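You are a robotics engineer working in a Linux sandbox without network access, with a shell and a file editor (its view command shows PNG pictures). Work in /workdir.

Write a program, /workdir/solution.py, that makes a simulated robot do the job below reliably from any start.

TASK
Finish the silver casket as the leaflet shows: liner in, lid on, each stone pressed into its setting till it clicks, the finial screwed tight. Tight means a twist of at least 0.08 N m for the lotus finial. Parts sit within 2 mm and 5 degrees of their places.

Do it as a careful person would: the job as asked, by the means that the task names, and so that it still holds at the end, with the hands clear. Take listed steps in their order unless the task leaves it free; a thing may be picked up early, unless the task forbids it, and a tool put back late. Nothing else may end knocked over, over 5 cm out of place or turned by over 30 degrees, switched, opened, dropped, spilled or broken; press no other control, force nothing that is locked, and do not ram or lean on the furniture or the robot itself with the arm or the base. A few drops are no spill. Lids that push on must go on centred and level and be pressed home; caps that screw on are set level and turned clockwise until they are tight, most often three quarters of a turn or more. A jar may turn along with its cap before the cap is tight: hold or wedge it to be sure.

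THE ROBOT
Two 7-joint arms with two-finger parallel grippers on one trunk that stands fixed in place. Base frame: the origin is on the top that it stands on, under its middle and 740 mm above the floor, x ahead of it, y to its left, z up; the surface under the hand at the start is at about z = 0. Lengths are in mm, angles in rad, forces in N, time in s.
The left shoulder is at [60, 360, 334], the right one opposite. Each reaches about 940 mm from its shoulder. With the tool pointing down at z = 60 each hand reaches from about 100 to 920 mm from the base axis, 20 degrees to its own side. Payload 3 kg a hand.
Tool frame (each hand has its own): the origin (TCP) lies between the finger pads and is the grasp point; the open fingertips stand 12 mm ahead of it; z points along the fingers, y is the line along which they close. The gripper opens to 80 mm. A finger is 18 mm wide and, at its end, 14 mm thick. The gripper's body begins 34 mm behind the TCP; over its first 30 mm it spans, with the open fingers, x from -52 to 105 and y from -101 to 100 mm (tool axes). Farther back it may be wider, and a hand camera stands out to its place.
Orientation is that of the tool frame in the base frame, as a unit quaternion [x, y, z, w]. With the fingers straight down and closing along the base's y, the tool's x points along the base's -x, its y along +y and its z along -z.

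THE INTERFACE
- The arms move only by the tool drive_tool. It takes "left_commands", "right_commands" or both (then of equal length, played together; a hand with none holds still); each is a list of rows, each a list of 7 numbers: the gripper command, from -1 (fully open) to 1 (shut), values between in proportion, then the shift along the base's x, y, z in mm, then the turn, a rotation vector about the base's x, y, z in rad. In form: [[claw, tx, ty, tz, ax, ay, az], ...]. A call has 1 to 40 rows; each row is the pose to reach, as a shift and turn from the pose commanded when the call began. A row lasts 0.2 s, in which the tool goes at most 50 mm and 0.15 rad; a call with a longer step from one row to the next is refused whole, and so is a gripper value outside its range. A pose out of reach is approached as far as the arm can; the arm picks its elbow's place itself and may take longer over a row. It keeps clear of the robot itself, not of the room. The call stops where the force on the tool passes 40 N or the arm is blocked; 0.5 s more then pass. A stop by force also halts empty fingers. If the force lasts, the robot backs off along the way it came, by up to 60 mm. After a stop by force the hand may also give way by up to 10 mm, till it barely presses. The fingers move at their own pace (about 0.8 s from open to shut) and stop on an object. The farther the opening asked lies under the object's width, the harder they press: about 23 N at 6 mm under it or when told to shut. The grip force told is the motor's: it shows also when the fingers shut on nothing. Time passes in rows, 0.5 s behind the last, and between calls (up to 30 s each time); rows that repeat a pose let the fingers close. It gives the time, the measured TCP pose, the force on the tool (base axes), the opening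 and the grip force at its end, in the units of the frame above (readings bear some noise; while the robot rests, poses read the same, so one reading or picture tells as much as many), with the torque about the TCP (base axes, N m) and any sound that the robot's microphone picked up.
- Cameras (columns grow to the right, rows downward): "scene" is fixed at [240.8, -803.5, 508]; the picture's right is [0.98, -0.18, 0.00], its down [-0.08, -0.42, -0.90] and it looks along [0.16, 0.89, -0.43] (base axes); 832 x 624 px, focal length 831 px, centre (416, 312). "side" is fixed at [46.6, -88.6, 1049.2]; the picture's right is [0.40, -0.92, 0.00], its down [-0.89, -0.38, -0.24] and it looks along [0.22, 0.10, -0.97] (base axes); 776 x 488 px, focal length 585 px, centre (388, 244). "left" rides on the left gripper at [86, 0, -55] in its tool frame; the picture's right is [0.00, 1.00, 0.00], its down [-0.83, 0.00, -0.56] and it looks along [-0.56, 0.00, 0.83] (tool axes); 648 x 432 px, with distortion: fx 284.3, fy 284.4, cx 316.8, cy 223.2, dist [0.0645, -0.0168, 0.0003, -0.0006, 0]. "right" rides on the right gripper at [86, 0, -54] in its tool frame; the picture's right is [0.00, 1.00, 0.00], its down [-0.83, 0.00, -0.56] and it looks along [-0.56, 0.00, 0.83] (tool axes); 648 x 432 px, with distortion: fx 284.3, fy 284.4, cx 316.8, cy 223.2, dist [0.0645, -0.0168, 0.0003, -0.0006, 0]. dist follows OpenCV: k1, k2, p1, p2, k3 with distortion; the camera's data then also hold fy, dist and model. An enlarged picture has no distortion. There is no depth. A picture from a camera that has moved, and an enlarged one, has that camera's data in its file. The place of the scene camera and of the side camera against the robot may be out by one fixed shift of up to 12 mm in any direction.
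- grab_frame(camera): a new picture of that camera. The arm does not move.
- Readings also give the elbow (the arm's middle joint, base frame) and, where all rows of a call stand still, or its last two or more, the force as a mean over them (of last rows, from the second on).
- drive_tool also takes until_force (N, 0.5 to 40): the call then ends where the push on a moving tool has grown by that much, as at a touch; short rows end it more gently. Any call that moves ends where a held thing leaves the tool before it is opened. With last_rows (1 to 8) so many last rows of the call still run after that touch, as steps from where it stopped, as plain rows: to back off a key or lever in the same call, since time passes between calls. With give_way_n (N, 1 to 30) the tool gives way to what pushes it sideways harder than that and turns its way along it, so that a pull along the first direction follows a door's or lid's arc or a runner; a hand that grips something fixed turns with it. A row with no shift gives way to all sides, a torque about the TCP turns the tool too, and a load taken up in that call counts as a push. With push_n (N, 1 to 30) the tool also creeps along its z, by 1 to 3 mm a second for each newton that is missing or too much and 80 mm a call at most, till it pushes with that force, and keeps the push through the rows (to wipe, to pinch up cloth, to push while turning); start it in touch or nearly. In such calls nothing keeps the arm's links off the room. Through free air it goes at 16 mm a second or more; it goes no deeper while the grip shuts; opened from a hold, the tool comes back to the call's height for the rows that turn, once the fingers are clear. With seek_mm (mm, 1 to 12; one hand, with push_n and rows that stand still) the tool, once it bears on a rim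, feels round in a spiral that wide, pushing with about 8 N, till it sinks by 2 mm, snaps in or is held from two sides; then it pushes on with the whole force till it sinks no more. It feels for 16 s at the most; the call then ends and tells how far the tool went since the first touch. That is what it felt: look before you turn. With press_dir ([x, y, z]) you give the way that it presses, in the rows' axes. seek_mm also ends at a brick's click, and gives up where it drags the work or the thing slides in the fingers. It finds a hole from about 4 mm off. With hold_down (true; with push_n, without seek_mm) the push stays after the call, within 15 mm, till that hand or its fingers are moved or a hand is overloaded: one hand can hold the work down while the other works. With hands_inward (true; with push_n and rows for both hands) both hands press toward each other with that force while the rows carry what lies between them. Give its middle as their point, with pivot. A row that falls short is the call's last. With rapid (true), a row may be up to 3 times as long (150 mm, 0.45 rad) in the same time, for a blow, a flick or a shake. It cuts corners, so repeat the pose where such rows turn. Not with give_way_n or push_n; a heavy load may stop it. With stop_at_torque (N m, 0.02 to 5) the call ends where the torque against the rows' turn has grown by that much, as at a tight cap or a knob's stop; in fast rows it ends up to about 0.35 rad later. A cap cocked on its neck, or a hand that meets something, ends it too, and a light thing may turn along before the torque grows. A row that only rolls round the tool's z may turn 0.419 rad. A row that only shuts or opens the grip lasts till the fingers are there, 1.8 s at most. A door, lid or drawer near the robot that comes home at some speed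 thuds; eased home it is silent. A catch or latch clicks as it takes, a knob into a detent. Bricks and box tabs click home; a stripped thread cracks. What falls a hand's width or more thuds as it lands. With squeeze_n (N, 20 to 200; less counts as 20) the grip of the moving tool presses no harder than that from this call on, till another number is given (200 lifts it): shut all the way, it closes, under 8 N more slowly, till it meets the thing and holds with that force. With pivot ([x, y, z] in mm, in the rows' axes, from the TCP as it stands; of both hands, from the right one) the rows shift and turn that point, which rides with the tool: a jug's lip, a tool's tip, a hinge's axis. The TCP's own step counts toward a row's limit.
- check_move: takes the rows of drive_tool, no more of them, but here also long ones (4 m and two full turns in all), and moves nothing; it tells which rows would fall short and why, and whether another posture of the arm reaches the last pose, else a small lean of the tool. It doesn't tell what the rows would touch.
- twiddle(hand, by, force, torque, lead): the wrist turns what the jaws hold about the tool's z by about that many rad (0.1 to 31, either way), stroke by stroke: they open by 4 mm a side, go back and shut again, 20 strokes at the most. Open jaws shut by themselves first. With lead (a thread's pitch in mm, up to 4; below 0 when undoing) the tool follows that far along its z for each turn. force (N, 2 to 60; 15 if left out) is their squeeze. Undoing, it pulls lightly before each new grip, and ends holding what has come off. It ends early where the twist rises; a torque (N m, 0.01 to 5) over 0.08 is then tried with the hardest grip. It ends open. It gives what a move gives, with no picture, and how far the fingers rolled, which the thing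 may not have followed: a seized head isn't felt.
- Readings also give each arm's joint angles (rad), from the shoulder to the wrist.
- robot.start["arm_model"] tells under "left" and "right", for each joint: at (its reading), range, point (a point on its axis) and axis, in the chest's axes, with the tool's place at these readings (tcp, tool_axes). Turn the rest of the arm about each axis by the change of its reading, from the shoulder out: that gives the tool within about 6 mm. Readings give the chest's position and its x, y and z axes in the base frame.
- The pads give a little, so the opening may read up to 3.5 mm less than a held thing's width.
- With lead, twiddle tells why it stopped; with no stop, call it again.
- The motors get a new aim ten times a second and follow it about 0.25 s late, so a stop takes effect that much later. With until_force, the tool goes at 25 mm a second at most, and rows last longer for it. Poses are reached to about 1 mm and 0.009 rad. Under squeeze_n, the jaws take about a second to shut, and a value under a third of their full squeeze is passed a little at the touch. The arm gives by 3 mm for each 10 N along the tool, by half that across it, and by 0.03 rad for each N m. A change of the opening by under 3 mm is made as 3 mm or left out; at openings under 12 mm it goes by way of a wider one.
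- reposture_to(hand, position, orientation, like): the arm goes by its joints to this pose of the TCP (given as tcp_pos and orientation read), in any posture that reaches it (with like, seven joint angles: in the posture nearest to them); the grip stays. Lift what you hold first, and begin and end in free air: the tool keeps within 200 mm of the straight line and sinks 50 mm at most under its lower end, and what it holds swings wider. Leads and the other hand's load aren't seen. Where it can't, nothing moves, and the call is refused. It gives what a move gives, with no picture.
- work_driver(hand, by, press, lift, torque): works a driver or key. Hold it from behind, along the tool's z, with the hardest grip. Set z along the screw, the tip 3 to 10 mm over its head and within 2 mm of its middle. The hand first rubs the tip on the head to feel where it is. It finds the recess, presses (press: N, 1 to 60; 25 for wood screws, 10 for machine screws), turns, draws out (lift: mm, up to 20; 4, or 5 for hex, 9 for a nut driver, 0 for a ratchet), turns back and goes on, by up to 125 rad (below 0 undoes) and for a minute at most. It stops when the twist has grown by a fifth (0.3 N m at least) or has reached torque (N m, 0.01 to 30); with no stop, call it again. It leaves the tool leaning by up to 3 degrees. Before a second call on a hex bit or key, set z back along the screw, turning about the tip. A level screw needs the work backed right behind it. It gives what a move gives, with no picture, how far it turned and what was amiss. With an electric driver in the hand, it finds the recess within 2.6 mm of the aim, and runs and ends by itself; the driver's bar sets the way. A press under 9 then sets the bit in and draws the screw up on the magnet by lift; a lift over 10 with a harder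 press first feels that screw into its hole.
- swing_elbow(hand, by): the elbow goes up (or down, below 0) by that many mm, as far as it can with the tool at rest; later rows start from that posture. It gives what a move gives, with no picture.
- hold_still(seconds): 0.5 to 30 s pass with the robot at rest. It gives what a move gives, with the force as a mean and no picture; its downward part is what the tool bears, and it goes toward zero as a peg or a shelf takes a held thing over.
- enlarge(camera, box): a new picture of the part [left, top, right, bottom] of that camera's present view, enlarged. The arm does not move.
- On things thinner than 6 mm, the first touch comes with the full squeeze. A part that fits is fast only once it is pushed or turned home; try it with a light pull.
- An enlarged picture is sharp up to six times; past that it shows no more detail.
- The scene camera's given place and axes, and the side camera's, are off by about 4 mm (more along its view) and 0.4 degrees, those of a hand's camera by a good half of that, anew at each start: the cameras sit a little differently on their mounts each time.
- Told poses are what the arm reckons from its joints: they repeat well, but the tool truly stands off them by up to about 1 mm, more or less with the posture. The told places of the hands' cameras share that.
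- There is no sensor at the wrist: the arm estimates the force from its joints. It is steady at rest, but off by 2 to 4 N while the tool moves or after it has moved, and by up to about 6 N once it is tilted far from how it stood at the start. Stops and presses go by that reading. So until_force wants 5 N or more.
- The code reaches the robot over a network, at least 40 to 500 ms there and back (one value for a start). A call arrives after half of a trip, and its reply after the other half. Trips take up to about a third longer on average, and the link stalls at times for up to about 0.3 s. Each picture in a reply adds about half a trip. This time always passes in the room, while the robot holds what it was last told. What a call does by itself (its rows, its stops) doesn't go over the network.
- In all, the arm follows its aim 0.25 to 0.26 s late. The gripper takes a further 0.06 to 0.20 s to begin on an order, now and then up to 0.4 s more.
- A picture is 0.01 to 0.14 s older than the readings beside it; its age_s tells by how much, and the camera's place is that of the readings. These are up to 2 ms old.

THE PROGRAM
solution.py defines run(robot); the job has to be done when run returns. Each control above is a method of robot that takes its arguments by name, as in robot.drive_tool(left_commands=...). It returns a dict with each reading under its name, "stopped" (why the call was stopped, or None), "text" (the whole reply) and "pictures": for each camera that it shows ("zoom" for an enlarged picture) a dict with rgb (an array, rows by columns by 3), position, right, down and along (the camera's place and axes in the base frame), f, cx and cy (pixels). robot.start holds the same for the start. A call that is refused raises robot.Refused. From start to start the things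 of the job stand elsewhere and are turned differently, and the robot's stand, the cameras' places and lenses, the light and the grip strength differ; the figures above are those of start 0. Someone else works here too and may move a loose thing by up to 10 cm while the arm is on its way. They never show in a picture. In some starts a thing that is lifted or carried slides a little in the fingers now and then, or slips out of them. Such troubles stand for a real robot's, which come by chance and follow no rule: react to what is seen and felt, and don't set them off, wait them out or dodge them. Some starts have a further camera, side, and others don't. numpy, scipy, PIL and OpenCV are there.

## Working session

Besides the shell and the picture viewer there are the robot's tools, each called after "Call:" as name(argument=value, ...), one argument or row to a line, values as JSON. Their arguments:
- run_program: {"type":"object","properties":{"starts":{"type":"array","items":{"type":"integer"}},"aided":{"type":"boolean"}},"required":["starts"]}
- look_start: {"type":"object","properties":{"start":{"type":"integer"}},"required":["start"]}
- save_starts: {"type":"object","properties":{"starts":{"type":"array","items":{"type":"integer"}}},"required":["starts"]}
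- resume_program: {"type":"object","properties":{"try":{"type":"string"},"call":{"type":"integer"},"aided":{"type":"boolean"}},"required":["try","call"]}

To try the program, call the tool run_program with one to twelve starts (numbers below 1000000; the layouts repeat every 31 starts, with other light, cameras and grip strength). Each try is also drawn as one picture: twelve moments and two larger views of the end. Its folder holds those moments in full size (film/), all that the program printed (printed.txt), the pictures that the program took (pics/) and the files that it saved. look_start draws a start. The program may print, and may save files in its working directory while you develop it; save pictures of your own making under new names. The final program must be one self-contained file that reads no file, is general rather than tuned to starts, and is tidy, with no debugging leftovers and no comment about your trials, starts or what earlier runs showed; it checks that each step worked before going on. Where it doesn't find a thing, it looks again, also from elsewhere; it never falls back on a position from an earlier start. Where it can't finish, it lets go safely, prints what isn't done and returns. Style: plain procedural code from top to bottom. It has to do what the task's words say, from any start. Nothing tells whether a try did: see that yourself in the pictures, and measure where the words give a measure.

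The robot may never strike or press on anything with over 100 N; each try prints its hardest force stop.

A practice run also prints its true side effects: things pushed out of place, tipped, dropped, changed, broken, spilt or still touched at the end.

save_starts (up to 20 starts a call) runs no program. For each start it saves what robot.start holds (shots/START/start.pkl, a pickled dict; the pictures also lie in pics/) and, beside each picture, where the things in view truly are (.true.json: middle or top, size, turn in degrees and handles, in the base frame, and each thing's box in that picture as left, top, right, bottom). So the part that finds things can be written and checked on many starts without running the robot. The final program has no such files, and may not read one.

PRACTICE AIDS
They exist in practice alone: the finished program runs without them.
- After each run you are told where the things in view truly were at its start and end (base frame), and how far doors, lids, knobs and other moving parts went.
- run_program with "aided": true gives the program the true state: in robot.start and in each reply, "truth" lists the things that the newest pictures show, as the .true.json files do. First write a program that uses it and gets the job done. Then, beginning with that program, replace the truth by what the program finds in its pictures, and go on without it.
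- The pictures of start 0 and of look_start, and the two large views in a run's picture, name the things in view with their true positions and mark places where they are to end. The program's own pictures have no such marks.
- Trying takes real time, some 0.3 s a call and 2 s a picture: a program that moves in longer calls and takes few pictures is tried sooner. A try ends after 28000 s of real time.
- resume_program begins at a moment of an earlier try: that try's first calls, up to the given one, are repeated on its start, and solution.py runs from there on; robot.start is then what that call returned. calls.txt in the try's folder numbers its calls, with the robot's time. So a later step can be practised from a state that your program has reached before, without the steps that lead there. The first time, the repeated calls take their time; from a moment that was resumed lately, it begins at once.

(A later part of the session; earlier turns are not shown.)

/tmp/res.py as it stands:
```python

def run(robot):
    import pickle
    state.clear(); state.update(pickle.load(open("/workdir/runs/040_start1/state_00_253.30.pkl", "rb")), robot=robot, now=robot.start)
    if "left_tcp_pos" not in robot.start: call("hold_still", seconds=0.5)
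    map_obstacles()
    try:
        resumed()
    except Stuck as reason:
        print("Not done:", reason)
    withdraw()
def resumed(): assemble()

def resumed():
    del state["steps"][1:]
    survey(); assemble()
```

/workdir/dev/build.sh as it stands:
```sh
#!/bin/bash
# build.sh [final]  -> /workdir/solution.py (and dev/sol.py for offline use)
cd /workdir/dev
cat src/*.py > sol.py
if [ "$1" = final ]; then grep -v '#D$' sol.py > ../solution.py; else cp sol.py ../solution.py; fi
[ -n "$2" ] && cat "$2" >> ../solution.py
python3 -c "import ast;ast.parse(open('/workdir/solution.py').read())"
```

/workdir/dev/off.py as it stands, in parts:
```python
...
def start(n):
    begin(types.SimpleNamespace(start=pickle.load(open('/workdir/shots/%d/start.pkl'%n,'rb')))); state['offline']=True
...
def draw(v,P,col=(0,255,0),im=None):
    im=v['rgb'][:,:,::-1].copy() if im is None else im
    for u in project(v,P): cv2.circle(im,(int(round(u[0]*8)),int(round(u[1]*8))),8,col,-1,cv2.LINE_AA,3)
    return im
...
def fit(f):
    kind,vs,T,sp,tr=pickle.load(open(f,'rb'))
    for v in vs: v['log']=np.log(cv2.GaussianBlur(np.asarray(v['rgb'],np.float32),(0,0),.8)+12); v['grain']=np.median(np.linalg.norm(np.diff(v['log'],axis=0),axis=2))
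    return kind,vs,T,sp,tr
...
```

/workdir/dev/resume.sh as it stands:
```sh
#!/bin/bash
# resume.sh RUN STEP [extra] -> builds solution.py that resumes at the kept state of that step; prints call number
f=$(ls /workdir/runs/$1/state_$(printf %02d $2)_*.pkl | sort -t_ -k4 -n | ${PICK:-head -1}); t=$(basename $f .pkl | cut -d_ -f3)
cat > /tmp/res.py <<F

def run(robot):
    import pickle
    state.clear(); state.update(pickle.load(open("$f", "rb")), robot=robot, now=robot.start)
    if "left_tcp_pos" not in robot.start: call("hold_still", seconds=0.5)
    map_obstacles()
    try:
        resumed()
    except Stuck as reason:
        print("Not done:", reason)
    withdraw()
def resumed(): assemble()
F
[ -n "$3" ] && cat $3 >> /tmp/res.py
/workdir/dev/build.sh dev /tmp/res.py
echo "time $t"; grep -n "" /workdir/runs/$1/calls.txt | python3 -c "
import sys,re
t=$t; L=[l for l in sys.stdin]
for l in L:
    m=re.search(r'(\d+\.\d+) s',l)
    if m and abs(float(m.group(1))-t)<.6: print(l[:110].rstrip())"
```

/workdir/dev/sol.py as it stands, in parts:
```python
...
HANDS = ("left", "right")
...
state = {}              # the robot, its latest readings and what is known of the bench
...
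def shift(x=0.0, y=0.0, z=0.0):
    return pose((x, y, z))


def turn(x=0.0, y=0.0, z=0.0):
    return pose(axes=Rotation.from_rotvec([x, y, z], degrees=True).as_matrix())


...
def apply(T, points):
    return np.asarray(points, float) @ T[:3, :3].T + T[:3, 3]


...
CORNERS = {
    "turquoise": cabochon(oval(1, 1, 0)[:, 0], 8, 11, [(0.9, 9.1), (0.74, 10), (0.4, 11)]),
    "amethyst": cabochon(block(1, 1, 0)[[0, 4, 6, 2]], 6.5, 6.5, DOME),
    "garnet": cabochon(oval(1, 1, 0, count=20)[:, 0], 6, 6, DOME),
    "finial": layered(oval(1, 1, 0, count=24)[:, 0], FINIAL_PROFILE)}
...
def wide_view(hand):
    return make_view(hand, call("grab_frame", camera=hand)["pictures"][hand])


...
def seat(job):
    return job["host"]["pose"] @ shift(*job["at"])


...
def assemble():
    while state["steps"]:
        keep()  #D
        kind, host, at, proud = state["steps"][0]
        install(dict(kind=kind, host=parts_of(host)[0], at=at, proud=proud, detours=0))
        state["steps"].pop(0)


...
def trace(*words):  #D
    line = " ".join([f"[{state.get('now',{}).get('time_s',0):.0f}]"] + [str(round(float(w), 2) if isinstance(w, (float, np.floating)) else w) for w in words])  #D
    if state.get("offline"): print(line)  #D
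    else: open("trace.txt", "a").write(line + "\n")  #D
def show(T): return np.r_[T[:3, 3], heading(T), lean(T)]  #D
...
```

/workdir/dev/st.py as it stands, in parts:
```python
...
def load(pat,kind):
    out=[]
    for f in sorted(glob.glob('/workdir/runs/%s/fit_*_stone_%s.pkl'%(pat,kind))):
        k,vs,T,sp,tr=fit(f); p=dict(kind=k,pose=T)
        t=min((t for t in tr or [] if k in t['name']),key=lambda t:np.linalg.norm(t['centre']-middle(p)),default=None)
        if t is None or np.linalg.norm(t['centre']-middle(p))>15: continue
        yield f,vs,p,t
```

```bash
cd /workdir/dev; cat > _b.py <<'E'
from off import *
start(29)
ims=[]
for f in sorted(glob.glob('/workdir/runs/047_start60/fit_*held_turq*')):
    kind,vs,T,sp,tr=fit(f); v=vs[0]; print(f.split('/')[-1], v['opening'], [(t['centre'],t['yaw'],t['tilt']) for t in tr if 'turq' in t['name']], show(T))
    im=draw(v,apply(T,CORNERS[kind])); ims.append(cv2.resize(im,(440,330)))
cv2.imwrite('/workdir/v/a.png',np.hstack(ims))
E
python3 _b.py
```

```text
fit_0292_013_held_turquoise.pkl 18.9 [([262.0, 92.0, 108.0], 64.0, 1), ([239.0, -218.0, 6.0], 17.0, 0)] [261.46  92.37 103.53  90.11   0.  ]
fit_0469_017_held_turquoise.pkl 20.0 [([262.0, 92.0, 109.0], -90.0, 0), ([239.0, -218.0, 6.0], 17.0, 0)] [261.13  93.56 103.68 -90.05   0.59]
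fit_0595_022_held_turquoise.pkl 20.4 [([262.0, 91.0, 62.0], -91.0, 0), ([262.0, 29.0, 108.0], 90.0, 1)] [262.21  31.11 102.23 -90.15   0.74]
```

View /workdir/v/a.png

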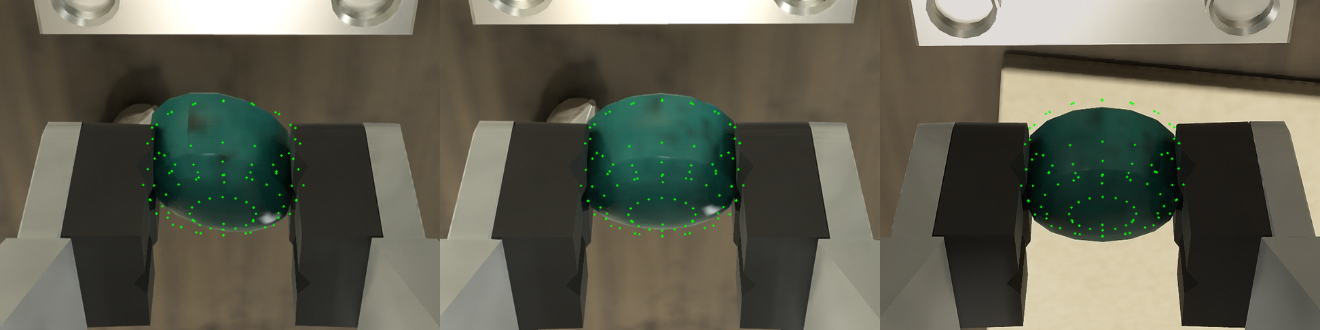

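```bash
cd /workdir/dev; cat > _b.py <<'E'
import pickle,glob,numpy as np,collections
errs=collections.defaultdict(list); held=[]
for d in sorted(glob.glob('/workdir/runs/0[34]*_start*')):
    fs=sorted(glob.glob(d+'/state_10_*.pkl'))
    if not fs: continue
    T=pickle.load(open(fs[-1],'rb')).get('truth') or []
    lid=[t for t in T if t['name']=='casket lid']
    if not lid: continue
    for t in T:
        if 58<t['centre'][2]<66 and t is not lid[0] and ('turq' in t['name'] or 'ameth' in t['name'] or 'garn' in t['name']):
            errs[t['name']].append((abs((t['yaw']-lid[0]['yaw']+45)%90-45),t['tilt'],t['centre'][2]-lid[0]['centre'][2]))
for k,v in errs.items():
    v=np.array(v); print(k,len(v),'yaw',collections.Counter(v[:,0].tolist()) if 'garn' not in k else '','tilt',collections.Counter(v[:,1].tolist()),'z',collections.Counter(v[:,2].tolist()))
for f in sorted(glob.glob('/workdir/runs/0[34]*_start*/fit_*held_turq*')):
    kind,vs,T,sp,tr=pickle.load(open(f,'rb'))
    if not tr: continue
    c=[t for t in tr if 'turq' in t['name'] and t['centre'][2]>80]
    if c: held.append((round(abs((c[0]['yaw']-np.degrees(np.arctan2(T[1,0],T[0,0]))+90)%180-90)),vs[0]['opening']))
print(len(held),sorted(held)[::-1][:25]); print(np.percentile([h[1] for h in held],[0,2,5,25,50,75,100]))
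E
python3 _b.py
```

```text
oval turquoise 74 yaw Counter({0.0: 44, 1.0: 18, 2.0: 6, 3.0: 4, 4.0: 2}) tilt Counter({0.0: 74}) z Counter({0.0: 74})
square amethyst 74 yaw Counter({0.0: 72, 3.0: 1, 1.0: 1}) tilt Counter({0.0: 74}) z Counter({-1.0: 74})
round garnet 148 yaw  tilt Counter({0.0: 148}) z Counter({-1.0: 146, 0.0: 2})
92 [(26, 18.9), (13, 20.0), (6, 20.2), (1, 20.8), (1, 20.7), (1, 20.7), (1, 20.7), (1, 20.6), (1, 20.6), (1, 20.6), (1, 20.5), (1, 20.5), (1, 20.5), (1, 20.5), (1, 20.5), (1, 20.5), (1, 20.5), (1, 20.4), (1, 20.4), (1, 20.4), (1, 20.1), (0, 20.8), (0, 20.7), (0, 20.7), (0, 20.7)]
[18.9   19.964 20.    20.4   20.5   20.6   20.8  ]
```

```bash
cd /workdir/dev; cat > _b.py <<'E'
import pickle,glob,numpy as np,collections,re
rows=[]
for d in sorted(glob.glob('/workdir/runs/0[34]*_start*')):
    fs=sorted(glob.glob(d+'/state_*.pkl'))
    try: L=open(d+'/trace.txt').read().split('\n')
    except: continue
    S={}
    for f in fs: S.setdefault(int(f.split('state_')[1][:2]),f)
    if 10 not in S or 2 not in S: continue
    for step,at in ((2,31),(3,-31)):
        t0,t1=[float(S[k].split('_')[-1][:-4]) for k in (step,step+1)]
        hist=[]
        for k in range(step+1,11):
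            st=pickle.load(open(S[k],'rb')); T=st.get('truth') or []
            lid=[t for t in T if t['name']=='casket lid']
            if not lid: continue
            P=[p for p in st['parts'] if p['kind']=='lid'][0]['pose']; c=P[:3,3]+P[:3,0]*at
            m=[t for t in T if 'turq' in t['name'] and np.hypot(*(np.array(t['centre'])-c)[:2])<5 and t['centre'][2]<63.5]
            if m: hist.append(int((m[0]['yaw']-lid[0]['yaw']+45)%90-45))
        if not hist: continue
        seg=[l for l in L if l and t0<=float(l[1:l.index(']')])<=t1+1 and re.search('stone down|pressed|gripped turq|in hand turq',l)]
        i=max(i for i,l in enumerate(seg) if 'gripped' in l)
        rows.append((abs(np.median(hist)),d[-11:],step,hist,' | '.join(re.sub(r' +',' ',l[l.index(']')+2:]).replace('turquoise','').replace('stone down','') for l in seg[i:])))
rows.sort(reverse=True)
for r in rows[:14]+rows[-5:]: print(*r[1:])
E
python3 _b.py | cut -c1-330
```

```text
037_start32 3 [-4, -4, -4, -4, -4, -4, -4] gripped  width 20.6 off [-0.26 0.09 -0.03] | in hand  slid 0.09 |   [0.79 0.62 1.43] [1.7 2.6 0.4] | pressed True [-0.21 -0.42 -0.3 ] [ 0.2 -2.3 12.1]
031_start23 3 [4, 4, 4, 4, 4, 4, 4] gripped  width 20.2 off [-0.01 0.38 0.11] | in hand  slid -0.24 |   [-0.36 -0.33 2.34] [-0.5 -0.1 4.4] | pressed False [0.07 0.46 1.3 ] [-1.7 3.8 34.4]
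047_start67 2 [3, 3, 3, 3, 3, 3, 3, 3] gripped  width 20.0 off [ 0.04 -0.62 0.08] | in hand  slid -0.71 |  (0, 0, 0) [0.52 0.16 2.03] [ 2.1 -4.5 0.9] | pressed True [-0.06 0.54 -0.29] [-2.7 -0.8 15.1]
037_start40 2 [-3, -3, -3, -3, -3, -3, -2, -2] gripped  width 20.5 off [-0.03 0.26 0.24] | in hand  slid -0.2 |   [0.8 0.54 1.68] [1.1 2.9 1. ] | pressed True [0.22 0.21 0.11] [-1.8 -2.5 14. ]
/031_start0 3 [3, 3, 3, 3, 3, 3, 3] gripped  width 20.7 off [ 0.12 -0.35 0.1 ] | in hand  slid 0.43 |   [ 0.08 -1.01 1.91] [-0.7 0.4 0.3] | pressed True [-0.41 -0.39 0.84] [-0.9 2.7 16.4]
047_start65 3 [-2, -2, -2, -2, -2, -2, -1] gripped  width 20.6 off [-0.17 0.15 0.07] | in hand  slid 0.43 |  (0, 0, 0) [ 0.32 -0.3 1.68] [-0.6 -2.7 3.2] | pressed True [-0.09 0.24 0.26] [-2.7 -3.2 14. ]
047_start62 2 [-2, -2, -2, -2, -2, -2, -2, -2] gripped  width 20.6 off [ 0.51 0.23 -0.42] | in hand  slid 0.03 |  (0, 0, 0) [-0.84 -0.58 1.99] [-3.2 -1.5 2.4] | pressed True [-0.23 0.38 0.1 ] [-0.5 -0.9 13.6]
037_start39 3 [-2, -2, -2, -2, -2, -2, -2] gripped  width 20.8 off [ 0.11 -0.19 0.31] | in hand  slid 0.62 |   [-0.33 0.02 1.48] [-0.1 -0.1 2.8] | pressed True [0.38 0.07 0.51] [-3.3 -1.6 13. ]
037_start33 2 [-2, -2, -2, -2, -2, -2, -3, -2] gripped  width 20.7 off [ 0.03 -0.25 -0.04] | in hand  slid 1.06 |   [-0.04 -0.22 1.44] [-0.2 -0.4 -0.6] | pressed True [ 0.25 0.76 -0.18] [-2.6 -3.7 16.3]
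031_start24 3 [2, 2, 2, 2, 2, 2, 2] gripped  width 20.2 off [-0.32 -0.1 0.14] | in hand  slid 0.62 |   [-0.63 0.04 2.19] [-4.3 -2.6 1.8] | pressed True [-0.63 0.28 0.26] [ 0.1 0. 11.7]
031_start13 3 [-2, -2, -1, -2, -2, -2, -1] gripped  width 20.5 off [ 0.38 -0.11 -0.11] | in hand  slid -0.25 |   [0.56 0.08 1.82] [1.6 0.1 1.3] | pressed True [0.36 0.67 0.12] [ 2.4 3.9 10.8]
031_start13 2 [2, 2, 2, 2, 1, 2, 1, 2] gripped  width 20.5 off [-0.05 -0.1 -0.01] | in hand  slid -0.91 |   [-0.17 0.33 3.07] [0.9 1.7 5.2] | pressed True [-0.07 -0.1 0.27] [ 0.5 3. 13.8]
/031_start0 2 [-2, -2, -2, -2, -2, -2, -3, -3] gripped  width 20.7 off [-0.07 0.37 -0.04] | in hand  slid 0.37 |   [0.5 0.19 3.3 ] [-1.5 -1.6 6.2] | pressed True [-0.91 0.2 -0.12] [ 0.2 -0.5 18.8]
047_start60 3 [1, 1, 1, 1, 2, 2, 1] gripped  width 20.4 off [-0.77 0.01 -0.39] | in hand  slid 1.11 |  (0, 0, 0) [-0.6 -0.01 1.93] [-1.7 0.7 3.6] | pressed True [-0.18 0.12 0.95] [ 0.1 2.2 13.7]
031_start26 3 [0, 0, 0, 0, 0, 0, 0] gripped  width 20.5 off [-0.13 0.15 -0.06] | in hand  slid 0.21 |   [ 0.16 -0.02 3.04] [-1.7 -1.4 7. ] | pressed True [0.13 0.73 0.33] [-0.3 -2.4 10.4]
031_start25 2 [0, 0, 0, 0, 0, 0, 0, 0] gripped  width 20.5 off [0.12 0.58 0.61] | in hand  slid 0.56 |   [0.78 0.24 1.8 ] [-0.2 -0.6 3. ] | pressed True [0.19 0.34 0.25] [ 0.2 -0.6 13.2]
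031_start24 2 [0, 0, 0, 0, 0, 0, 0, 0] gripped  width 20.2 off [-0.02 -0.49 -0.06] | in hand  slid 0.74 |   [-0.31 -0.52 1.65] [-1.1 -1.4 2.4] | pressed True [ 0.51 0.25 -0.21] [-2.6 -3.2 13.3]
031_start23 2 [0, 0, 0, 0, 1, 1, 0, 0] gripped  width 20.1 off [ 0.07 -0.18 0.45] | in hand  slid 1.4 |   [-0.11 0.11 1.41] [ 0.2 -0.4 1.5] | pressed True [-0.3 0.05 0.12] [-1.9 -3.3 14.7]
/031_start7 3 [0, 0, 0, 0, 0, 0, 0] gripped  width 20.3 off [-0.23 0.07 0.27] | in hand  slid -0.7 |   [0.37 0. 2.14] [-1.1 1. 2.8] | pressed True [0.01 0.5 0.32] [-2.6 0.9 14.9]
```

```bash
cd /workdir/dev; cat > x10.py <<'E'


ANG = [7, -10, 6, -9]
_aim = aim
def aim(hand, part, hold, job):
    T = _aim(hand, part, hold, job)
    if ANG:
        a = ANG.pop(0); c = seat(job)[:3, 3]
        T = shift(*c) @ turn(z=a) @ shift(*-c) @ T
        trace("TURNED", a)
    return T
def tell(tag):
    for hand in HANDS:
        if not state["parked"][hand]: wide_view(hand)
    T = state["truth"]
    trace(tag, [(t["name"][-6:], t["centre"], t["yaw"], t["tilt"]) for t in T if 58 < t["centre"][2] < 75])
_press = press
def press(hand, target):
    tell("BEFORE"); _press(hand, target); tell("AFTER")
def resumed():
    del state["steps"][4:]
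    assemble()
E
./resume.sh 047_start67 2 x10.py
```

```text
time 208.00
148:148 208.0 s drive_tool
149:149 208.1 s enlarge
```

Call:
resume_program(
  try="047_start67",
  call=149,
  aided=true,
)

```text
start 67: the program ran to its end; ended at 1455 s after 981 calls; force stops 0; side effects: none; picture: runs/048_start67/film.png
truly, at the start (base frame, mm): velvet liner middle [164.0, 159.0, 14.0], turned 35.0 degrees; casket lid middle [280.0, 299.0, 16.0], turned 11.0 degrees; oval turquoise middle [380.0, 101.0, 6.0], turned 61.0 degrees; oval turquoise middle [219.0, -175.0, 14.0], turned -10.0 degrees; square amethyst middle [330.0, 6.0, 5.0], turned 153.0 degrees; square amethyst middle [91.0, -80.0, 5.0], turned 23.0 degrees; round garnet middle [115.0, -148.0, 5.0], turned 129.0 degrees; round garnet middle [283.0, -302.0, 5.0], turned -128.0 degrees; round garnet middle [327.0, -82.0, 5.0], turned -85.0 degrees; round garnet middle [372.0, -83.0, 5.0], turned 178.0 degrees; lotus finial middle [363.0, -251.0, 11.0], turned 54.0 degrees; leaflet middle [530.0, 25.0, 133.0], turned -96.0 degrees; leaflet middle [514.0, -560.0, 133.0], turned -90.0 degrees; teal-stone link middle [303.0, -392.0, 25.0], turned -90.0 degrees; teal-stone link middle [243.0, -392.0, 25.0], turned -90.0 degrees; link rest middle [240.0, -392.0, 7.0], turned -90.0 degrees
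truly, at the end (base frame, mm): velvet liner middle [214.0, 9.0, 30.0], turned 90.0 degrees; casket lid middle [214.0, 9.0, 62.0], turned -90.0 degrees; oval turquoise middle [214.0, 40.0, 62.0], turned -86.0 degrees; oval turquoise middle [213.0, -22.0, 62.0], turned 90.0 degrees; square amethyst middle [186.0, 9.0, 61.0], turned 180.0 degrees; square amethyst middle [242.0, 9.0, 61.0], turned -90.0 degrees; round garnet middle [115.0, -148.0, 5.0], turned 129.0 degrees; round garnet middle [283.0, -302.0, 5.0], turned -128.0 degrees; round garnet middle [327.0, -82.0, 5.0], turned -85.0 degrees; round garnet middle [372.0, -83.0, 5.0], turned 178.0 degrees; lotus finial middle [363.0, -251.0, 11.0], turned 54.0 degrees; silver casket middle [214.0, 10.0, 32.0], turned -90.0 degrees; sorting board middle [242.0, -183.0, 4.0], turned -92.0 degrees; leaflet middle [530.0, 25.0, 133.0], turned -96.0 degrees; teal-stone link middle [243.0, -392.0, 25.0], turned -90.0 degrees; teal-stone link middle [183.0, -392.0, 25.0], turned -90.0 degrees
```

```bash
cd /workdir/dev; grep "TURNED\|BEFORE\|AFTER\|pressed\|stone down\|gripped" ../runs/048_start67/trace.txt | sed 's/  */ /g; s/\.0//g' | cut -c1-230
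```

```text
[248] gripped turquoise width 13.8 off [09 0.11 06]
[286] gripped turquoise width 20 off [ 0.3 -0.19 07]
[298] TURNED 7
[309] stone down (0, 0, 0) [ 0.33 -06 1.8 ] [1. 2.2 2.8]
[312] BEFORE [('et lid', [212, 10, 62], -90, 0), ('quoise', [212, 41, 63], 96, 1)]
[345] pressed False [0.36 0.6 0.99] [-0.3 -2.1 33.1]
[347] AFTER [('et lid', [212, 10, 62], -90, 0), ('quoise', [212, 41, 63], 95, 0)]
[359] gripped turquoise width 20 off [ 0.43 -0.66 -0.7 ]
[401] gripped turquoise width 19.8 off [0.23 0.19 0.11]
[450] gripped turquoise width 20 off [ 0.11 0.42 -06]
[511] gripped turquoise width 20 off [ 0.4 0.17 -0.28]
[571] gripped turquoise width 20 off [-0.43 0.17 -0.25]
[585] TURNED -10
[596] stone down (0, 0, 0) [15 0.5 2.49] [3.3 0.4 2.9]
[599] BEFORE [('et lid', [212, 11, 62], -90, 0), ('quoise', [212, 42, 63], 83, 1)]
[634] pressed False [-06 11 1.1 ] [-1. -3.6 35.5]
[636] AFTER [('et lid', [212, 10, 62], -90, 0), ('quoise', [212, 41, 63], 86, 0)]
[643] gripped turquoise width 20.2 off [ 0.75 -0.1 -0.21]
[686] gripped turquoise width 19.8 off [-0.4 -0.35 0.68]
[804] gripped turquoise width 20 off [-0.18 0.3 -0.28]
[814] TURNED 6
[826] stone down (0, 0, 0) [-0.92 0.73 3.13] [-0.3 -2.3 6.4]
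[830] stone down [1. 0. 0.] [18 0.13 1.63] [1.6 1.9 2.3]
[833] BEFORE [('et lid', [212, 10, 62], -90, 0), ('quoise', [212, 41, 63], -84, 0)]
[866] pressed True [ 0.37 0.38 -0.2 ] [ 0.6 -2.2 28.9]
[868] AFTER [('et lid', [212, 10, 62], -90, 0), ('quoise', [212, 41, 62], -86, 0)]
[918] gripped turquoise width 20 off [-07 -0.13 -04]
[931] TURNED -9
[942] stone down (0, 0, 0) [-0.4 -0.11 1.35] [ 1.1 -0.4 0.8]
[945] BEFORE [('et lid', [212, 9, 62], -90, 0), ('quoise', [212, 40, 62], -86, 0), ('quoise', [212, -22, 63], 82, 1)]
[978] pressed False [-0.19 -0.82 1.16] [-0.9 4. 33.7]
[979] AFTER [('et lid', [212, 10, 62], -90, 0), ('quoise', [212, 41, 62], -86, 0), ('quoise', [212, -21, 63], 85, 0)]
[992] gripped turquoise width 20 off [-0.1 0.59 0.45]
[1031] gripped turquoise width 20.5 off [ 0.35 -0.38 -07]
[1054] stone down (0, 0, 0) [ 0.8 -0.36 1.42] [-0.6 -0.9 -0.5]
[1056] BEFORE [('et lid', [213, 10, 62], -90, 0), ('quoise', [213, 41, 62], -86, 0), ('quoise', [212, -22, 63], 90, 0)]
[1078] pressed True [ 1.28 -0.24 07] [-0.9 2.6 13.1]
[1080] AFTER [('et lid', [213, 10, 62], -90, 0), ('quoise', [213, 41, 62], -86, 0), ('quoise', [213, -21, 62], 90, 0)]
[1117] gripped amethyst width 11.7 off [-0.14 0.18 -0.14]
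[1138] stone down (0, 0, 0) [0.2 08 1.37] [ 0. -1.2 -0.1]
[1141] BEFORE [('et lid', [212, 10, 62], -90, 0), ('quoise', [212, 41, 62], -86, 0), ('quoise', [212, -21, 62], 90, 0), ('ethyst', [184, 10, 62], -180, 0)]
[1159] pressed True [-08 -0.41 02] [-1.6 1.4 13.7]
[1161] AFTER [('et lid', [212, 10, 62], -90, 0), ('quoise', [212, 41, 62], -86, 0), ('quoise', [212, -21, 62], 90, 0), ('ethyst', [184, 10, 61], 180, 0)]
[1190] gripped amethyst width 11.7 off [ 0.15 -05 07]
[1232] gripped amethyst width 11.7 off [-0.2 0.27 -0.15]
[1256] stone down (0, 0, 0) [ 0.5 -08 34] [-0.4 1. 6.1]
[1266] stone down [1. 0. 0.] [1.5 0.72 3.24] [-1. 1.7 6.9]
[1271] stone down [-1. 0. 0.] [-0.9 -08 34] [-0.5 2.7 6.3]
[1280] stone down [0.5 0.87 0. ] [1. 0.72 3.14] [-1. 0.8 6.9]
[1290] stone down [-0.5 -0.87 0. ] [-0.8 -18 3.14] [-0.3 0.6 6.2]
[1297] stone down [-0.5 0.87 0. ] [-0.4 0.82 3.24] [-0.8 1.3 6.1]
[1306] stone down [ 0.5 -0.87 0. ] [ 0.4 -18 3.24] [-1.6 -0.4 7.7]
[1311] stone down (0, 0, 0) [ 0.3 -0.38 34] [-0.7 1.3 5.2]
[1314] BEFORE [('et lid', [212, 10, 62], -90, 0), ('quoise', [213, 41, 62], -86, 0), ('quoise', [212, -21, 62], 90, 0), ('ethyst', [184, 10, 61], 180, 0), ('ethyst', [243, 9, 63], -90, 17)]
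[1340] pressed False [ 06 -0.25 23] [ 0.5 4.2 33.5]
[1342] AFTER [('et lid', [212, 10, 62], -90, 0), ('quoise', [212, 41, 62], -86, 0), ('quoise', [212, -21, 62], 90, 0), ('ethyst', [184, 10, 61], 180, 0), ('ethyst', [242, 10, 63], -90, 17)]
[1355] gripped amethyst width 12 off [ 0.8 -0.58 0.44]
[1394] gripped amethyst width 11.7 off [-09 -0.38 -06]
[1418] stone down (0, 0, 0) [0.81 0.38 34] [-1.5 1.3 6.3]
[1422] stone down [1. 0. 0.] [ 1.11 -0.62 34] [-0.1 2.4 5.9]
[1432] stone down [-1. 0. 0.] [-0.89 0.48 1.64] [-0.2 0.4 0.9]
[1434] BEFORE [('et lid', [214, 9, 62], -90, 0), ('quoise', [214, 40, 62], -86, 0), ('quoise', [214, -22, 62], 90, 0), ('ethyst', [186, 10, 61], 180, 0), ('ethyst', [242, 9, 62], -90, 0)]
[1452] pressed True [ 0.16 -0.2 0.12] [-2. 2. 13.9]
[1454] AFTER [('et lid', [214, 9, 62], -90, 0), ('quoise', [214, 40, 62], -86, 0), ('quoise', [213, -22, 62], 90, 0), ('ethyst', [186, 9, 61], 180, 0), ('ethyst', [242, 9, 61], -90, 0)]
```

```bash
cd /workdir/dev; cat > _b.py <<'E'
import glob,re,collections
C=collections.Counter()
for f in sorted(glob.glob('/workdir/runs/039_*/trace.txt')+glob.glob('/workdir/runs/04[0-7]_*/trace.txt')):
    n=0; last=None; slid=None
    for l in open(f):
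        if 'in hand' in l and 'slid' in l: slid=l.split()[3],l.split()[-1]
        if 'stone down' in l: n+=1; last=l
        if 'pressed' in l:
            ok='True' in l; C[(n,ok)]+=1
            if n>2 or not ok: print(f.split('/')[-2],n,slid,re.sub(' +',' ',last.strip()),re.sub(' +',' ',l.strip()))
            n=0
print(sorted(C.items()))
E
python3 _b.py
```

```text
039_start45 5 ('garnet', '0.67') [1344] stone down [-0.5 -0.87 0. ] [-0.42 -0.63 1.28] [-0.7 0.7 -0.2] [1368] pressed True [0.12 0.09 0.37] [-0.6 2.4 10.9]
039_start45 5 ('garnet', '1.5') [1463] stone down [-0.5 -0.87 0. ] [-0.29 -0.79 1.39] [-0.1 -0.3 2.1] [1486] pressed True [ 0.13 -0.43 0.61] [-0.1 0.6 10.7]
039_start50 5 ('turquoise', '-0.59') [808] stone down [-0.5 -0.87 0. ] [ 0.22 -0.59 2.39] [ 0.4 -0.5 3.1] [852] pressed False [0.31 0.01 1.29] [-1.8 -3.3 34.9]
045_start49 1 ('amethyst', '-0.5') [1334] stone down (0, 0, 0) [0.35 0.37 0.89] [-0.5 -0.4 3.4] [1379] pressed False [ 0.2 -0.33 1.57] [ 0. -2.9 34.7]
045_start56 8 ('amethyst', '-1.15') [838] stone down (0, 0, 0) [0.22 0.87 3.37] [ 0.3 -2. 5.2] [866] pressed True [ 0.91 0.45 -0.1 ] [ 0.9 -2.9 14.6]
047_start60 8 ('turquoise', '-0.85') [361] stone down (0, 0, 0) [ 0.29 -0.1 3.38] [-1.5 -1. 7.4] [396] pressed False [0.8 0.04 2.51] [-0.2 -2.2 34.4]
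047_start62 5 ('garnet', '-0.53') [958] stone down [-0.5 -0.87 0. ] [-0.64 -1.03 0.93] [-0.7 -1.4 1.3] [982] pressed True [-0.26 -0.26 0.06] [-2.3 -1.2 13.4]
[((1, False), 1), ((1, True), 148), ((2, True), 6), ((5, False), 1), ((5, True), 3), ((8, False), 1), ((8, True), 1)]
```

```bash
cd /workdir/dev; ./build.sh dev; tail -3 ../solution.py | cut -c1-80
```

```text
    for hand in HANDS if "left_tcp_pos" in reply else ():  #D
        q = np.array(reply[hand + "_joint angles"]); old = state.setdefault("old
        if abs(q[2] - old[2]) > .45 or hand not in state["oldq"]: trace("  swive
```

Call:
run_program(
  starts=[68,69,70,71,72,73,74,76],
  aided=true,
)

```text
start 68: the program ran to its end; ended at 2170 s after 1208 calls; force stops 0; side effects: none; picture: runs/049_start68/film.png
truly, at the start (base frame, mm): velvet liner middle [254.0, 347.0, 14.0], turned 147.0 degrees; casket lid middle [405.0, 389.0, 16.0], turned 0.0 degrees; oval turquoise middle [405.0, 256.0, 6.0], turned 129.0 degrees; oval turquoise middle [227.0, 2.0, 14.0], turned 177.0 degrees; square amethyst middle [455.0, -55.0, 5.0], turned 133.0 degrees; square amethyst middle [134.0, -172.0, 5.0], turned -21.0 degrees; round garnet middle [145.0, 72.0, 5.0], turned -179.0 degrees; round garnet middle [334.0, -202.0, 5.0], turned -143.0 degrees; round garnet middle [421.0, -83.0, 5.0], turned 13.0 degrees; round garnet middle [52.0, 108.0, 5.0], turned -28.0 degrees; lotus finial middle [443.0, 72.0, 11.0], turned -113.0 degrees; leaflet middle [585.0, 98.0, 133.0], turned -91.0 degrees; leaflet middle [564.0, -460.0, 133.0], turned -90.0 degrees; teal-stone link middle [353.0, -292.0, 25.0], turned -90.0 degrees; sorting board middle [294.0, -67.0, 4.0], turned -90.0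 degrees; teal-stone link middle [293.0, -292.0, 25.0], turned -90.0 degrees
truly, at the end (base frame, mm): velvet liner middle [263.0, 110.0, 30.0], turned 90.0 degrees; casket lid middle [263.0, 110.0, 62.0], turned 91.0 degrees; oval turquoise middle [262.0, 141.0, 62.0], turned 91.0 degrees; oval turquoise middle [264.0, 79.0, 62.0], turned 95.0 degrees; square amethyst middle [235.0, 109.0, 61.0], turned -89.0 degrees; square amethyst middle [291.0, 111.0, 61.0], turned 91.0 degrees; round garnet middle [233.0, 155.0, 61.0], turned -73.0 degrees; round garnet middle [293.0, 65.0, 61.0], turned 148.0 degrees; round garnet middle [235.0, 63.0, 61.0], turned -155.0 degrees; round garnet middle [291.0, 157.0, 61.0], turned -110.0 degrees; lotus finial middle [263.0, 110.0, 87.0], turned 55.0 degrees; silver casket middle [263.0, 110.0, 32.0], turned -89.0 degrees; sorting board middle [294.0, -67.0, 4.0], turned -90.0 degrees; leaflet middle [585.0, 98.0, 133.0], turned -91.0 degrees; teal-stone link middle [293.0, -292.0, 25.0], turned -90.0 degrees; teal-stone link middle [233.0, -292.0, 25.0], turned -90.0 degrees

start 69: the program ran to its end; ended at 2012 s after 1286 calls; force stops 0; side effects: none; picture: runs/049_start69/film.png
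truly, at the start (base frame, mm): velvet liner middle [79.0, 175.0, 14.0], turned -54.0 degrees; casket lid middle [267.0, 350.0, 16.0], turned 95.0 degrees; oval turquoise middle [285.0, 223.0, 6.0], turned 64.0 degrees; oval turquoise middle [290.0, -119.0, 14.0], turned 146.0 degrees; square amethyst middle [239.0, -136.0, 13.0], turned -154.0 degrees; square amethyst middle [419.0, 128.0, 5.0], turned -81.0 degrees; round garnet middle [178.0, 19.0, 5.0], turned -62.0 degrees; round garnet middle [353.0, 135.0, 5.0], turned 148.0 degrees; round garnet middle [405.0, -223.0, 5.0], turned 59.0 degrees; round garnet middle [316.0, -28.0, 6.0], turned -74.0 degrees; lotus finial middle [425.0, -15.0, 11.0], turned 71.0 degrees; leaflet middle [564.0, -460.0, 133.0], turned -90.0 degrees; teal-stone link middle [353.0, -292.0, 25.0], turned -90.0 degrees; leaflet middle [581.0, 81.0, 133.0], turned -88.0 degrees; teal-stone link middle [293.0, -292.0, 25.0], turned -90.0 degrees; link rest middle [290.0, -292.0, 7.0], turned -90.0 degrees
truly, at the end (base frame, mm): velvet liner middle [262.0, 110.0, 30.0], turned 90.0 degrees; casket lid middle [262.0, 111.0, 62.0], turned 91.0 degrees; oval turquoise middle [263.0, 80.0, 62.0], turned 91.0 degrees; oval turquoise middle [262.0, 142.0, 62.0], turned 90.0 degrees; square amethyst middle [290.0, 111.0, 61.0], turned 91.0 degrees; square amethyst middle [234.0, 111.0, 61.0], turned 91.0 degrees; round garnet middle [233.0, 157.0, 61.0], turned -76.0 degrees; round garnet middle [234.0, 65.0, 61.0], turned -161.0 degrees; lotus finial middle [262.0, 111.0, 87.0], turned 49.0 degrees; silver casket middle [262.0, 111.0, 32.0], turned -90.0 degrees; sorting board middle [223.0, -99.0, 4.0], turned -75.0 degrees; leaflet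 middle [581.0, 81.0, 133.0], turned -88.0 degrees; teal-stone link middle [293.0, -292.0, 25.0], turned -90.0 degrees; teal-stone link middle [353.0, -292.0, 25.0], turned -90.0 degrees; link rest middle [290.0, -292.0, 7.0], turned -90.0 degrees; teal-stone link middle [233.0, -292.0, 25.0], turned -90.0 degrees

start 70: the program ran to its end; ended at 1314 s after 907 calls; force stops 0; side effects: none; picture: runs/049_start70/film.png
truly, at the start (base frame, mm): velvet liner middle [347.0, 276.0, 14.0], turned 115.0 degrees; casket lid middle [186.0, 365.0, 16.0], turned -103.0 degrees; oval turquoise middle [455.0, -4.0, 6.0], turned 167.0 degrees; oval turquoise middle [234.0, 201.0, 6.0], turned -154.0 degrees; square amethyst middle [357.0, 47.0, 5.0], turned 131.0 degrees; square amethyst middle [296.0, -162.0, 13.0], turned 61.0 degrees; round garnet middle [321.0, -254.0, 5.0], turned -150.0 degrees; round garnet middle [89.0, -95.0, 5.0], turned 100.0 degrees; round garnet middle [164.0, -202.0, 5.0], turned -9.0 degrees; round garnet middle [142.0, -153.0, 5.0], turned -54.0 degrees; lotus finial middle [162.0, 68.0, 11.0], turned -136.0 degrees; leaflet middle [587.0, 6.0, 133.0], turned -91.0 degrees; leaflet middle [564.0, -510.0, 133.0], turned -90.0 degrees; teal-stone link middle [353.0, -342.0, 25.0], turned -90.0 degrees; silver casket middle [263.0, 60.0, 32.0], turned -90.0 degrees; teal-stone link middle [293.0, -342.0, 25.0], turned -90.0 degrees
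truly, at the end (base frame, mm): velvet liner middle [264.0, 61.0, 30.0], turned -90.0 degrees; casket lid middle [264.0, 60.0, 62.0], turned -89.0 degrees; oval turquoise middle [264.0, 29.0, 62.0], turned -90.0 degrees; oval turquoise middle [263.0, 91.0, 62.0], turned 90.0 degrees; square amethyst middle [236.0, 60.0, 61.0], turned -89.0 degrees; square amethyst middle [292.0, 60.0, 61.0], turned 1.0 degrees; round garnet middle [293.0, 14.0, 61.0], turned 101.0 degrees; round garnet middle [235.0, 14.0, 61.0], turned -42.0 degrees; round garnet middle [234.0, 106.0, 61.0], turned -139.0 degrees; round garnet middle [292.0, 106.0, 61.0], turned -71.0 degrees; lotus finial middle [264.0, 60.0, 87.0], turned -144.0 degrees; silver casket middle [264.0, 60.0, 32.0], turned -90.0 degrees; sorting board middle [357.0, -136.0, 4.0], turned -102.0 degrees; leaflet middle [587.0, 6.0, 133.0], turned -91.0 degrees; teal-stone link middle [293.0, -342.0, 25.0], turned -90.0 degrees; teal-stone link middle [233.0, -342.0, 25.0], turned -90.0 degrees

start 71: the program ran to its end; ended at 1568 s after 1069 calls; force stops 0; side effects: none; picture: runs/049_start71/film.png
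truly, at the start (base frame, mm): velvet liner middle [115.0, 135.0, 14.0], turned 157.0 degrees; casket lid middle [306.0, 289.0, 16.0], turned 111.0 degrees; oval turquoise middle [440.0, -44.0, 6.0], turned -41.0 degrees; oval turquoise middle [207.0, -134.0, 14.0], turned -56.0 degrees; square amethyst middle [366.0, 137.0, 5.0], turned -112.0 degrees; square amethyst middle [210.0, 184.0, 5.0], turned 156.0 degrees; round garnet middle [108.0, -206.0, 5.0], turned -7.0 degrees; round garnet middle [164.0, -23.0, 5.0], turned 157.0 degrees; round garnet middle [264.0, -234.0, 5.0], turned 180.0 degrees; round garnet middle [169.0, -60.0, 5.0], turned 16.0 degrees; lotus finial middle [242.0, -83.0, 19.0], turned 19.0 degrees; leaflet middle [607.0, 111.0, 133.0], turned -93.0 degrees; leaflet middle [564.0, -510.0, 133.0], turned -90.0 degrees; teal-stone link middle [353.0, -342.0, 25.0], turned -90.0 degrees; teal-stone link middle [293.0, -342.0, 25.0], turned -90.0 degrees; link rest middle [290.0, -342.0, 7.0], turned -90.0 degrees
truly, at the end (base frame, mm): velvet liner middle [262.0, 61.0, 30.0], turned 90.0 degrees; casket lid middle [262.0, 61.0, 62.0], turned 91.0 degrees; oval turquoise middle [262.0, 92.0, 62.0], turned 90.0 degrees; oval turquoise middle [263.0, 30.0, 62.0], turned -90.0 degrees; square amethyst middle [290.0, 61.0, 61.0], turned -179.0 degrees; square amethyst middle [234.0, 61.0, 61.0], turned 0.0 degrees; round garnet middle [292.0, 15.0, 61.0], turned 91.0 degrees; round garnet middle [234.0, 15.0, 61.0], turned -135.0 degrees; round garnet middle [291.0, 107.0, 61.0], turned -70.0 degrees; round garnet middle [233.0, 107.0, 61.0], turned 42.0 degrees; lotus finial middle [262.0, 61.0, 87.0], turned -114.0 degrees; silver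 casket middle [262.0, 61.0, 32.0], turned -90.0 degrees; sorting board middle [283.0, -125.0, 4.0], turned -90.0 degrees; leaflet middle [607.0, 111.0, 133.0], turned -93.0 degrees; teal-stone link middle [293.0, -342.0, 25.0], turned -90.0 degrees; teal-stone link middle [233.0, -342.0, 25.0], turned -90.0 degrees

start 72: the program ran to its end; ended at 1835 s after 1061 calls; force stops 0; side effects: none; picture: runs/049_start72/film.png
truly, at the start (base frame, mm): velvet liner middle [24.0, 152.0, 14.0], turned 44.0 degrees; casket lid middle [240.0, 392.0, 16.0], turned 150.0 degrees; oval turquoise middle [206.0, -229.0, 6.0], turned -122.0 degrees; oval turquoise middle [203.0, -42.0, 6.0], turned 122.0 degrees; square amethyst middle [328.0, 138.0, 5.0], turned -95.0 degrees; square amethyst middle [103.0, 28.0, 5.0], turned -57.0 degrees; round garnet middle [131.0, 130.0, 5.0], turned 94.0 degrees; round garnet middle [89.0, -226.0, 5.0], turned 43.0 degrees; round garnet middle [311.0, 91.0, 5.0], turned 102.0 degrees; round garnet middle [108.0, -120.0, 5.0], turned -86.0 degrees; lotus finial middle [294.0, 223.0, 11.0], turned 56.0 degrees; leaflet middle [532.0, 63.0, 133.0], turned -90.0 degrees; leaflet middle [544.0, 730.0, 133.0], turned -90.0 degrees; hand file middle [259.0, 584.0, 8.0], turned 8.0 degrees
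truly, at the end (base frame, mm): velvet liner middle [214.0, 61.0, 30.0], turned -90.0 degrees; casket lid middle [214.0, 60.0, 62.0], turned 91.0 degrees; oval turquoise middle [213.0, 91.0, 62.0], turned 90.0 degrees; oval turquoise middle [214.0, 29.0, 62.0], turned -90.0 degrees; square amethyst middle [242.0, 60.0, 61.0], turned -89.0 degrees; square amethyst middle [186.0, 60.0, 61.0], turned 91.0 degrees; round garnet middle [185.0, 14.0, 61.0], turned 96.0 degrees; round garnet middle [243.0, 14.0, 61.0], turned 74.0 degrees; round garnet middle [184.0, 106.0, 61.0], turned 151.0 degrees; round garnet middle [242.0, 106.0, 61.0], turned -69.0 degrees; lotus finial middle [214.0, 60.0, 87.0], turned -143.0 degrees; silver casket middle [214.0, 60.0, 32.0], turned -90.0 degrees; sorting board middle [233.0, -125.0, 4.0], turned -90.0 degrees; leaflet middle [532.0, 63.0, 133.0], turned -90.0 degrees; teal-stone link middle [183.0, -342.0, 25.0], turned -90.0 degrees; link rest middle [240.0, -342.0, 7.0], turned -90.0 degrees

start 73: the program ran to its end; ended at 1740 s after 1082 calls; force stops 1, the hardest at 40 N; side effects: none; picture: runs/049_start73/film.png
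truly, at the start (base frame, mm): velvet liner middle [71.0, 150.0, 14.0], turned -48.0 degrees; casket lid middle [332.0, 293.0, 16.0], turned -106.0 degrees; oval turquoise middle [224.0, -267.0, 6.0], turned 144.0 degrees; oval turquoise middle [112.0, 11.0, 6.0], turned 138.0 degrees; square amethyst middle [159.0, 19.0, 5.0], turned 78.0 degrees; square amethyst middle [62.0, -93.0, 5.0], turned -49.0 degrees; round garnet middle [174.0, -82.0, 5.0], turned 111.0 degrees; round garnet middle [336.0, 192.0, 5.0], turned 132.0 degrees; round garnet middle [221.0, 190.0, 5.0], turned 11.0 degrees; round garnet middle [109.0, -123.0, 5.0], turned 171.0 degrees; lotus finial middle [392.0, 180.0, 11.0], turned 8.0 degrees; leaflet middle [551.0, 149.0, 133.0], turned -98.0 degrees; sorting board middle [283.0, -125.0, 4.0], turned -90.0 degrees
truly, at the end (base frame, mm): velvet liner middle [263.0, 60.0, 30.0], turned -90.0 degrees; casket lid middle [263.0, 60.0, 62.0], turned 90.0 degrees; oval turquoise middle [263.0, 29.0, 62.0], turned 90.0 degrees; oval turquoise middle [263.0, 91.0, 62.0], turned -93.0 degrees; square amethyst middle [291.0, 60.0, 61.0], turned -90.0 degrees; square amethyst middle [235.0, 60.0, 61.0], turned -180.0 degrees; round garnet middle [292.0, 106.0, 61.0], turned -54.0 degrees; round garnet middle [292.0, 14.0, 61.0], turned -154.0 degrees; round garnet middle [234.0, 14.0, 61.0], turned -22.0 degrees; round garnet middle [234.0, 106.0, 61.0], turned -84.0 degrees; lotus finial middle [263.0, 60.0, 87.0], turned -37.0 degrees; silver casket middle [263.0, 60.0, 32.0], turned -90.0 degrees; sorting board middle [283.0, -125.0, 4.0], turned -90.0 degrees; leaflet middle [551.0, 149.0, 133.0], turned -98.0 degrees; teal-stone link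 middle [293.0, -342.0, 25.0], turned -90.0 degrees; teal-stone link middle [233.0, -342.0, 25.0], turned -90.0 degrees

start 74: the program ran to its end; ended at 2021 s after 1314 calls; force stops 0; side effects: none; picture: runs/049_start74/film.png
truly, at the start (base frame, mm): velvet liner middle [373.0, 397.0, 14.0], turned -176.0 degrees; casket lid middle [125.0, 552.0, 16.0], turned -77.0 degrees; oval turquoise middle [396.0, 257.0, 6.0], turned -165.0 degrees; oval turquoise middle [262.0, 132.0, 14.0], turned -8.0 degrees; square amethyst middle [364.0, -22.0, 5.0], turned 58.0 degrees; square amethyst middle [266.0, 383.0, 5.0], turned 72.0 degrees; round garnet middle [83.0, 133.0, 5.0], turned -176.0 degrees; round garnet middle [409.0, 218.0, 5.0], turned 152.0 degrees; round garnet middle [416.0, 51.0, 5.0], turned -86.0 degrees; round garnet middle [374.0, 305.0, 5.0], turned 49.0 degrees; lotus finial middle [174.0, 217.0, 10.0], turned -59.0 degrees; leaflet middle [567.0, 289.0, 133.0], turned -94.0 degrees; silver casket middle [263.0, 260.0, 32.0], turned -90.0 degrees; teal-stone link middle [353.0, -142.0, 25.0], turned -90.0 degrees; sorting board middle [319.0, 88.0, 4.0], turned -83.0 degrees; hand file middle [309.0, 784.0, 8.0], turned 8.0 degrees
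truly, at the end (base frame, mm): velvet liner middle [262.0, 260.0, 30.0], turned 91.0 degrees; casket lid middle [263.0, 260.0, 62.0], turned -89.0 degrees; oval turquoise middle [262.0, 291.0, 62.0], turned -86.0 degrees; oval turquoise middle [264.0, 229.0, 62.0], turned 92.0 degrees; square amethyst middle [291.0, 261.0, 61.0], turned -179.0 degrees; square amethyst middle [235.0, 260.0, 61.0], turned 91.0 degrees; round garnet middle [233.0, 306.0, 61.0], turned -112.0 degrees; round garnet middle [291.0, 307.0, 61.0], turned -25.0 degrees; round garnet middle [293.0, 215.0, 61.0], turned 175.0 degrees; round garnet middle [235.0, 214.0, 61.0], turned -76.0 degrees; lotus finial middle [263.0, 260.0, 87.0], turned 6.0 degrees; silver casket middle [263.0, 260.0, 32.0], turned -89.0 degrees; sorting board middle [319.0, 88.0, 4.0], turned -83.0 degrees; leaflet middle [567.0, 289.0, 133.0], turned -94.0 degrees; teal-stone link middle [293.0, -142.0, 25.0], turned -90.0 degrees; teal-stone link middle [353.0, -142.0, 25.0], turned -90.0 degrees

start 76: the program ran to its end; ended at 1466 s after 947 calls; force stops 0; side effects: none; picture: runs/049_start76/film.png
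truly, at the start (base frame, mm): velvet liner middle [363.0, 221.0, 14.0], turned 20.0 degrees; casket lid middle [347.0, 342.0, 16.0], turned -9.0 degrees; oval turquoise middle [142.0, 90.0, 6.0], turned 149.0 degrees; oval turquoise middle [354.0, 111.0, 6.0], turned 101.0 degrees; square amethyst middle [442.0, -109.0, 5.0], turned 154.0 degrees; square amethyst middle [141.0, -18.0, 5.0], turned 17.0 degrees; round garnet middle [64.0, -113.0, 5.0], turned -151.0 degrees; round garnet middle [120.0, -102.0, 5.0], turned 119.0 degrees; round garnet middle [174.0, -48.0, 5.0], turned -11.0 degrees; round garnet middle [294.0, -131.0, 13.0], turned 20.0 degrees; lotus finial middle [257.0, -35.0, 10.0], turned 90.0 degrees; leaflet middle [594.0, 78.0, 133.0], turned -92.0 degrees; silver casket middle [263.0, 60.0, 32.0], turned -90.0 degrees; leaflet middle [564.0, -510.0, 133.0], turned -90.0 degrees; teal-stone link middle [353.0, -342.0, 25.0], turned -90.0 degrees
truly, at the end (base frame, mm): velvet liner middle [264.0, 60.0, 30.0], turned 90.0 degrees; casket lid middle [264.0, 59.0, 62.0], turned -89.0 degrees; oval turquoise middle [263.0, 90.0, 62.0], turned 90.0 degrees; oval turquoise middle [264.0, 28.0, 62.0], turned 89.0 degrees; square amethyst middle [236.0, 59.0, 61.0], turned 1.0 degrees; square amethyst middle [292.0, 60.0, 61.0], turned 1.0 degrees; round garnet middle [235.0, 13.0, 61.0], turned -101.0 degrees; round garnet middle [234.0, 105.0, 61.0], turned 160.0 degrees; round garnet middle [292.0, 106.0, 61.0], turned -12.0 degrees; round garnet middle [293.0, 14.0, 61.0], turned -61.0 degrees; lotus finial middle [264.0, 59.0, 87.0], turned 83.0 degrees; silver casket middle [264.0, 59.0, 32.0], turned -90.0 degrees; sorting board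 middle [283.0, -125.0, 4.0], turned -90.0 degrees; leaflet middle [594.0, 78.0, 133.0], turned -92.0 degrees; teal-stone link middle [293.0, -342.0, 25.0], turned -90.0 degrees; teal-stone link middle [233.0, -342.0, 25.0], turned -90.0 degrees
```

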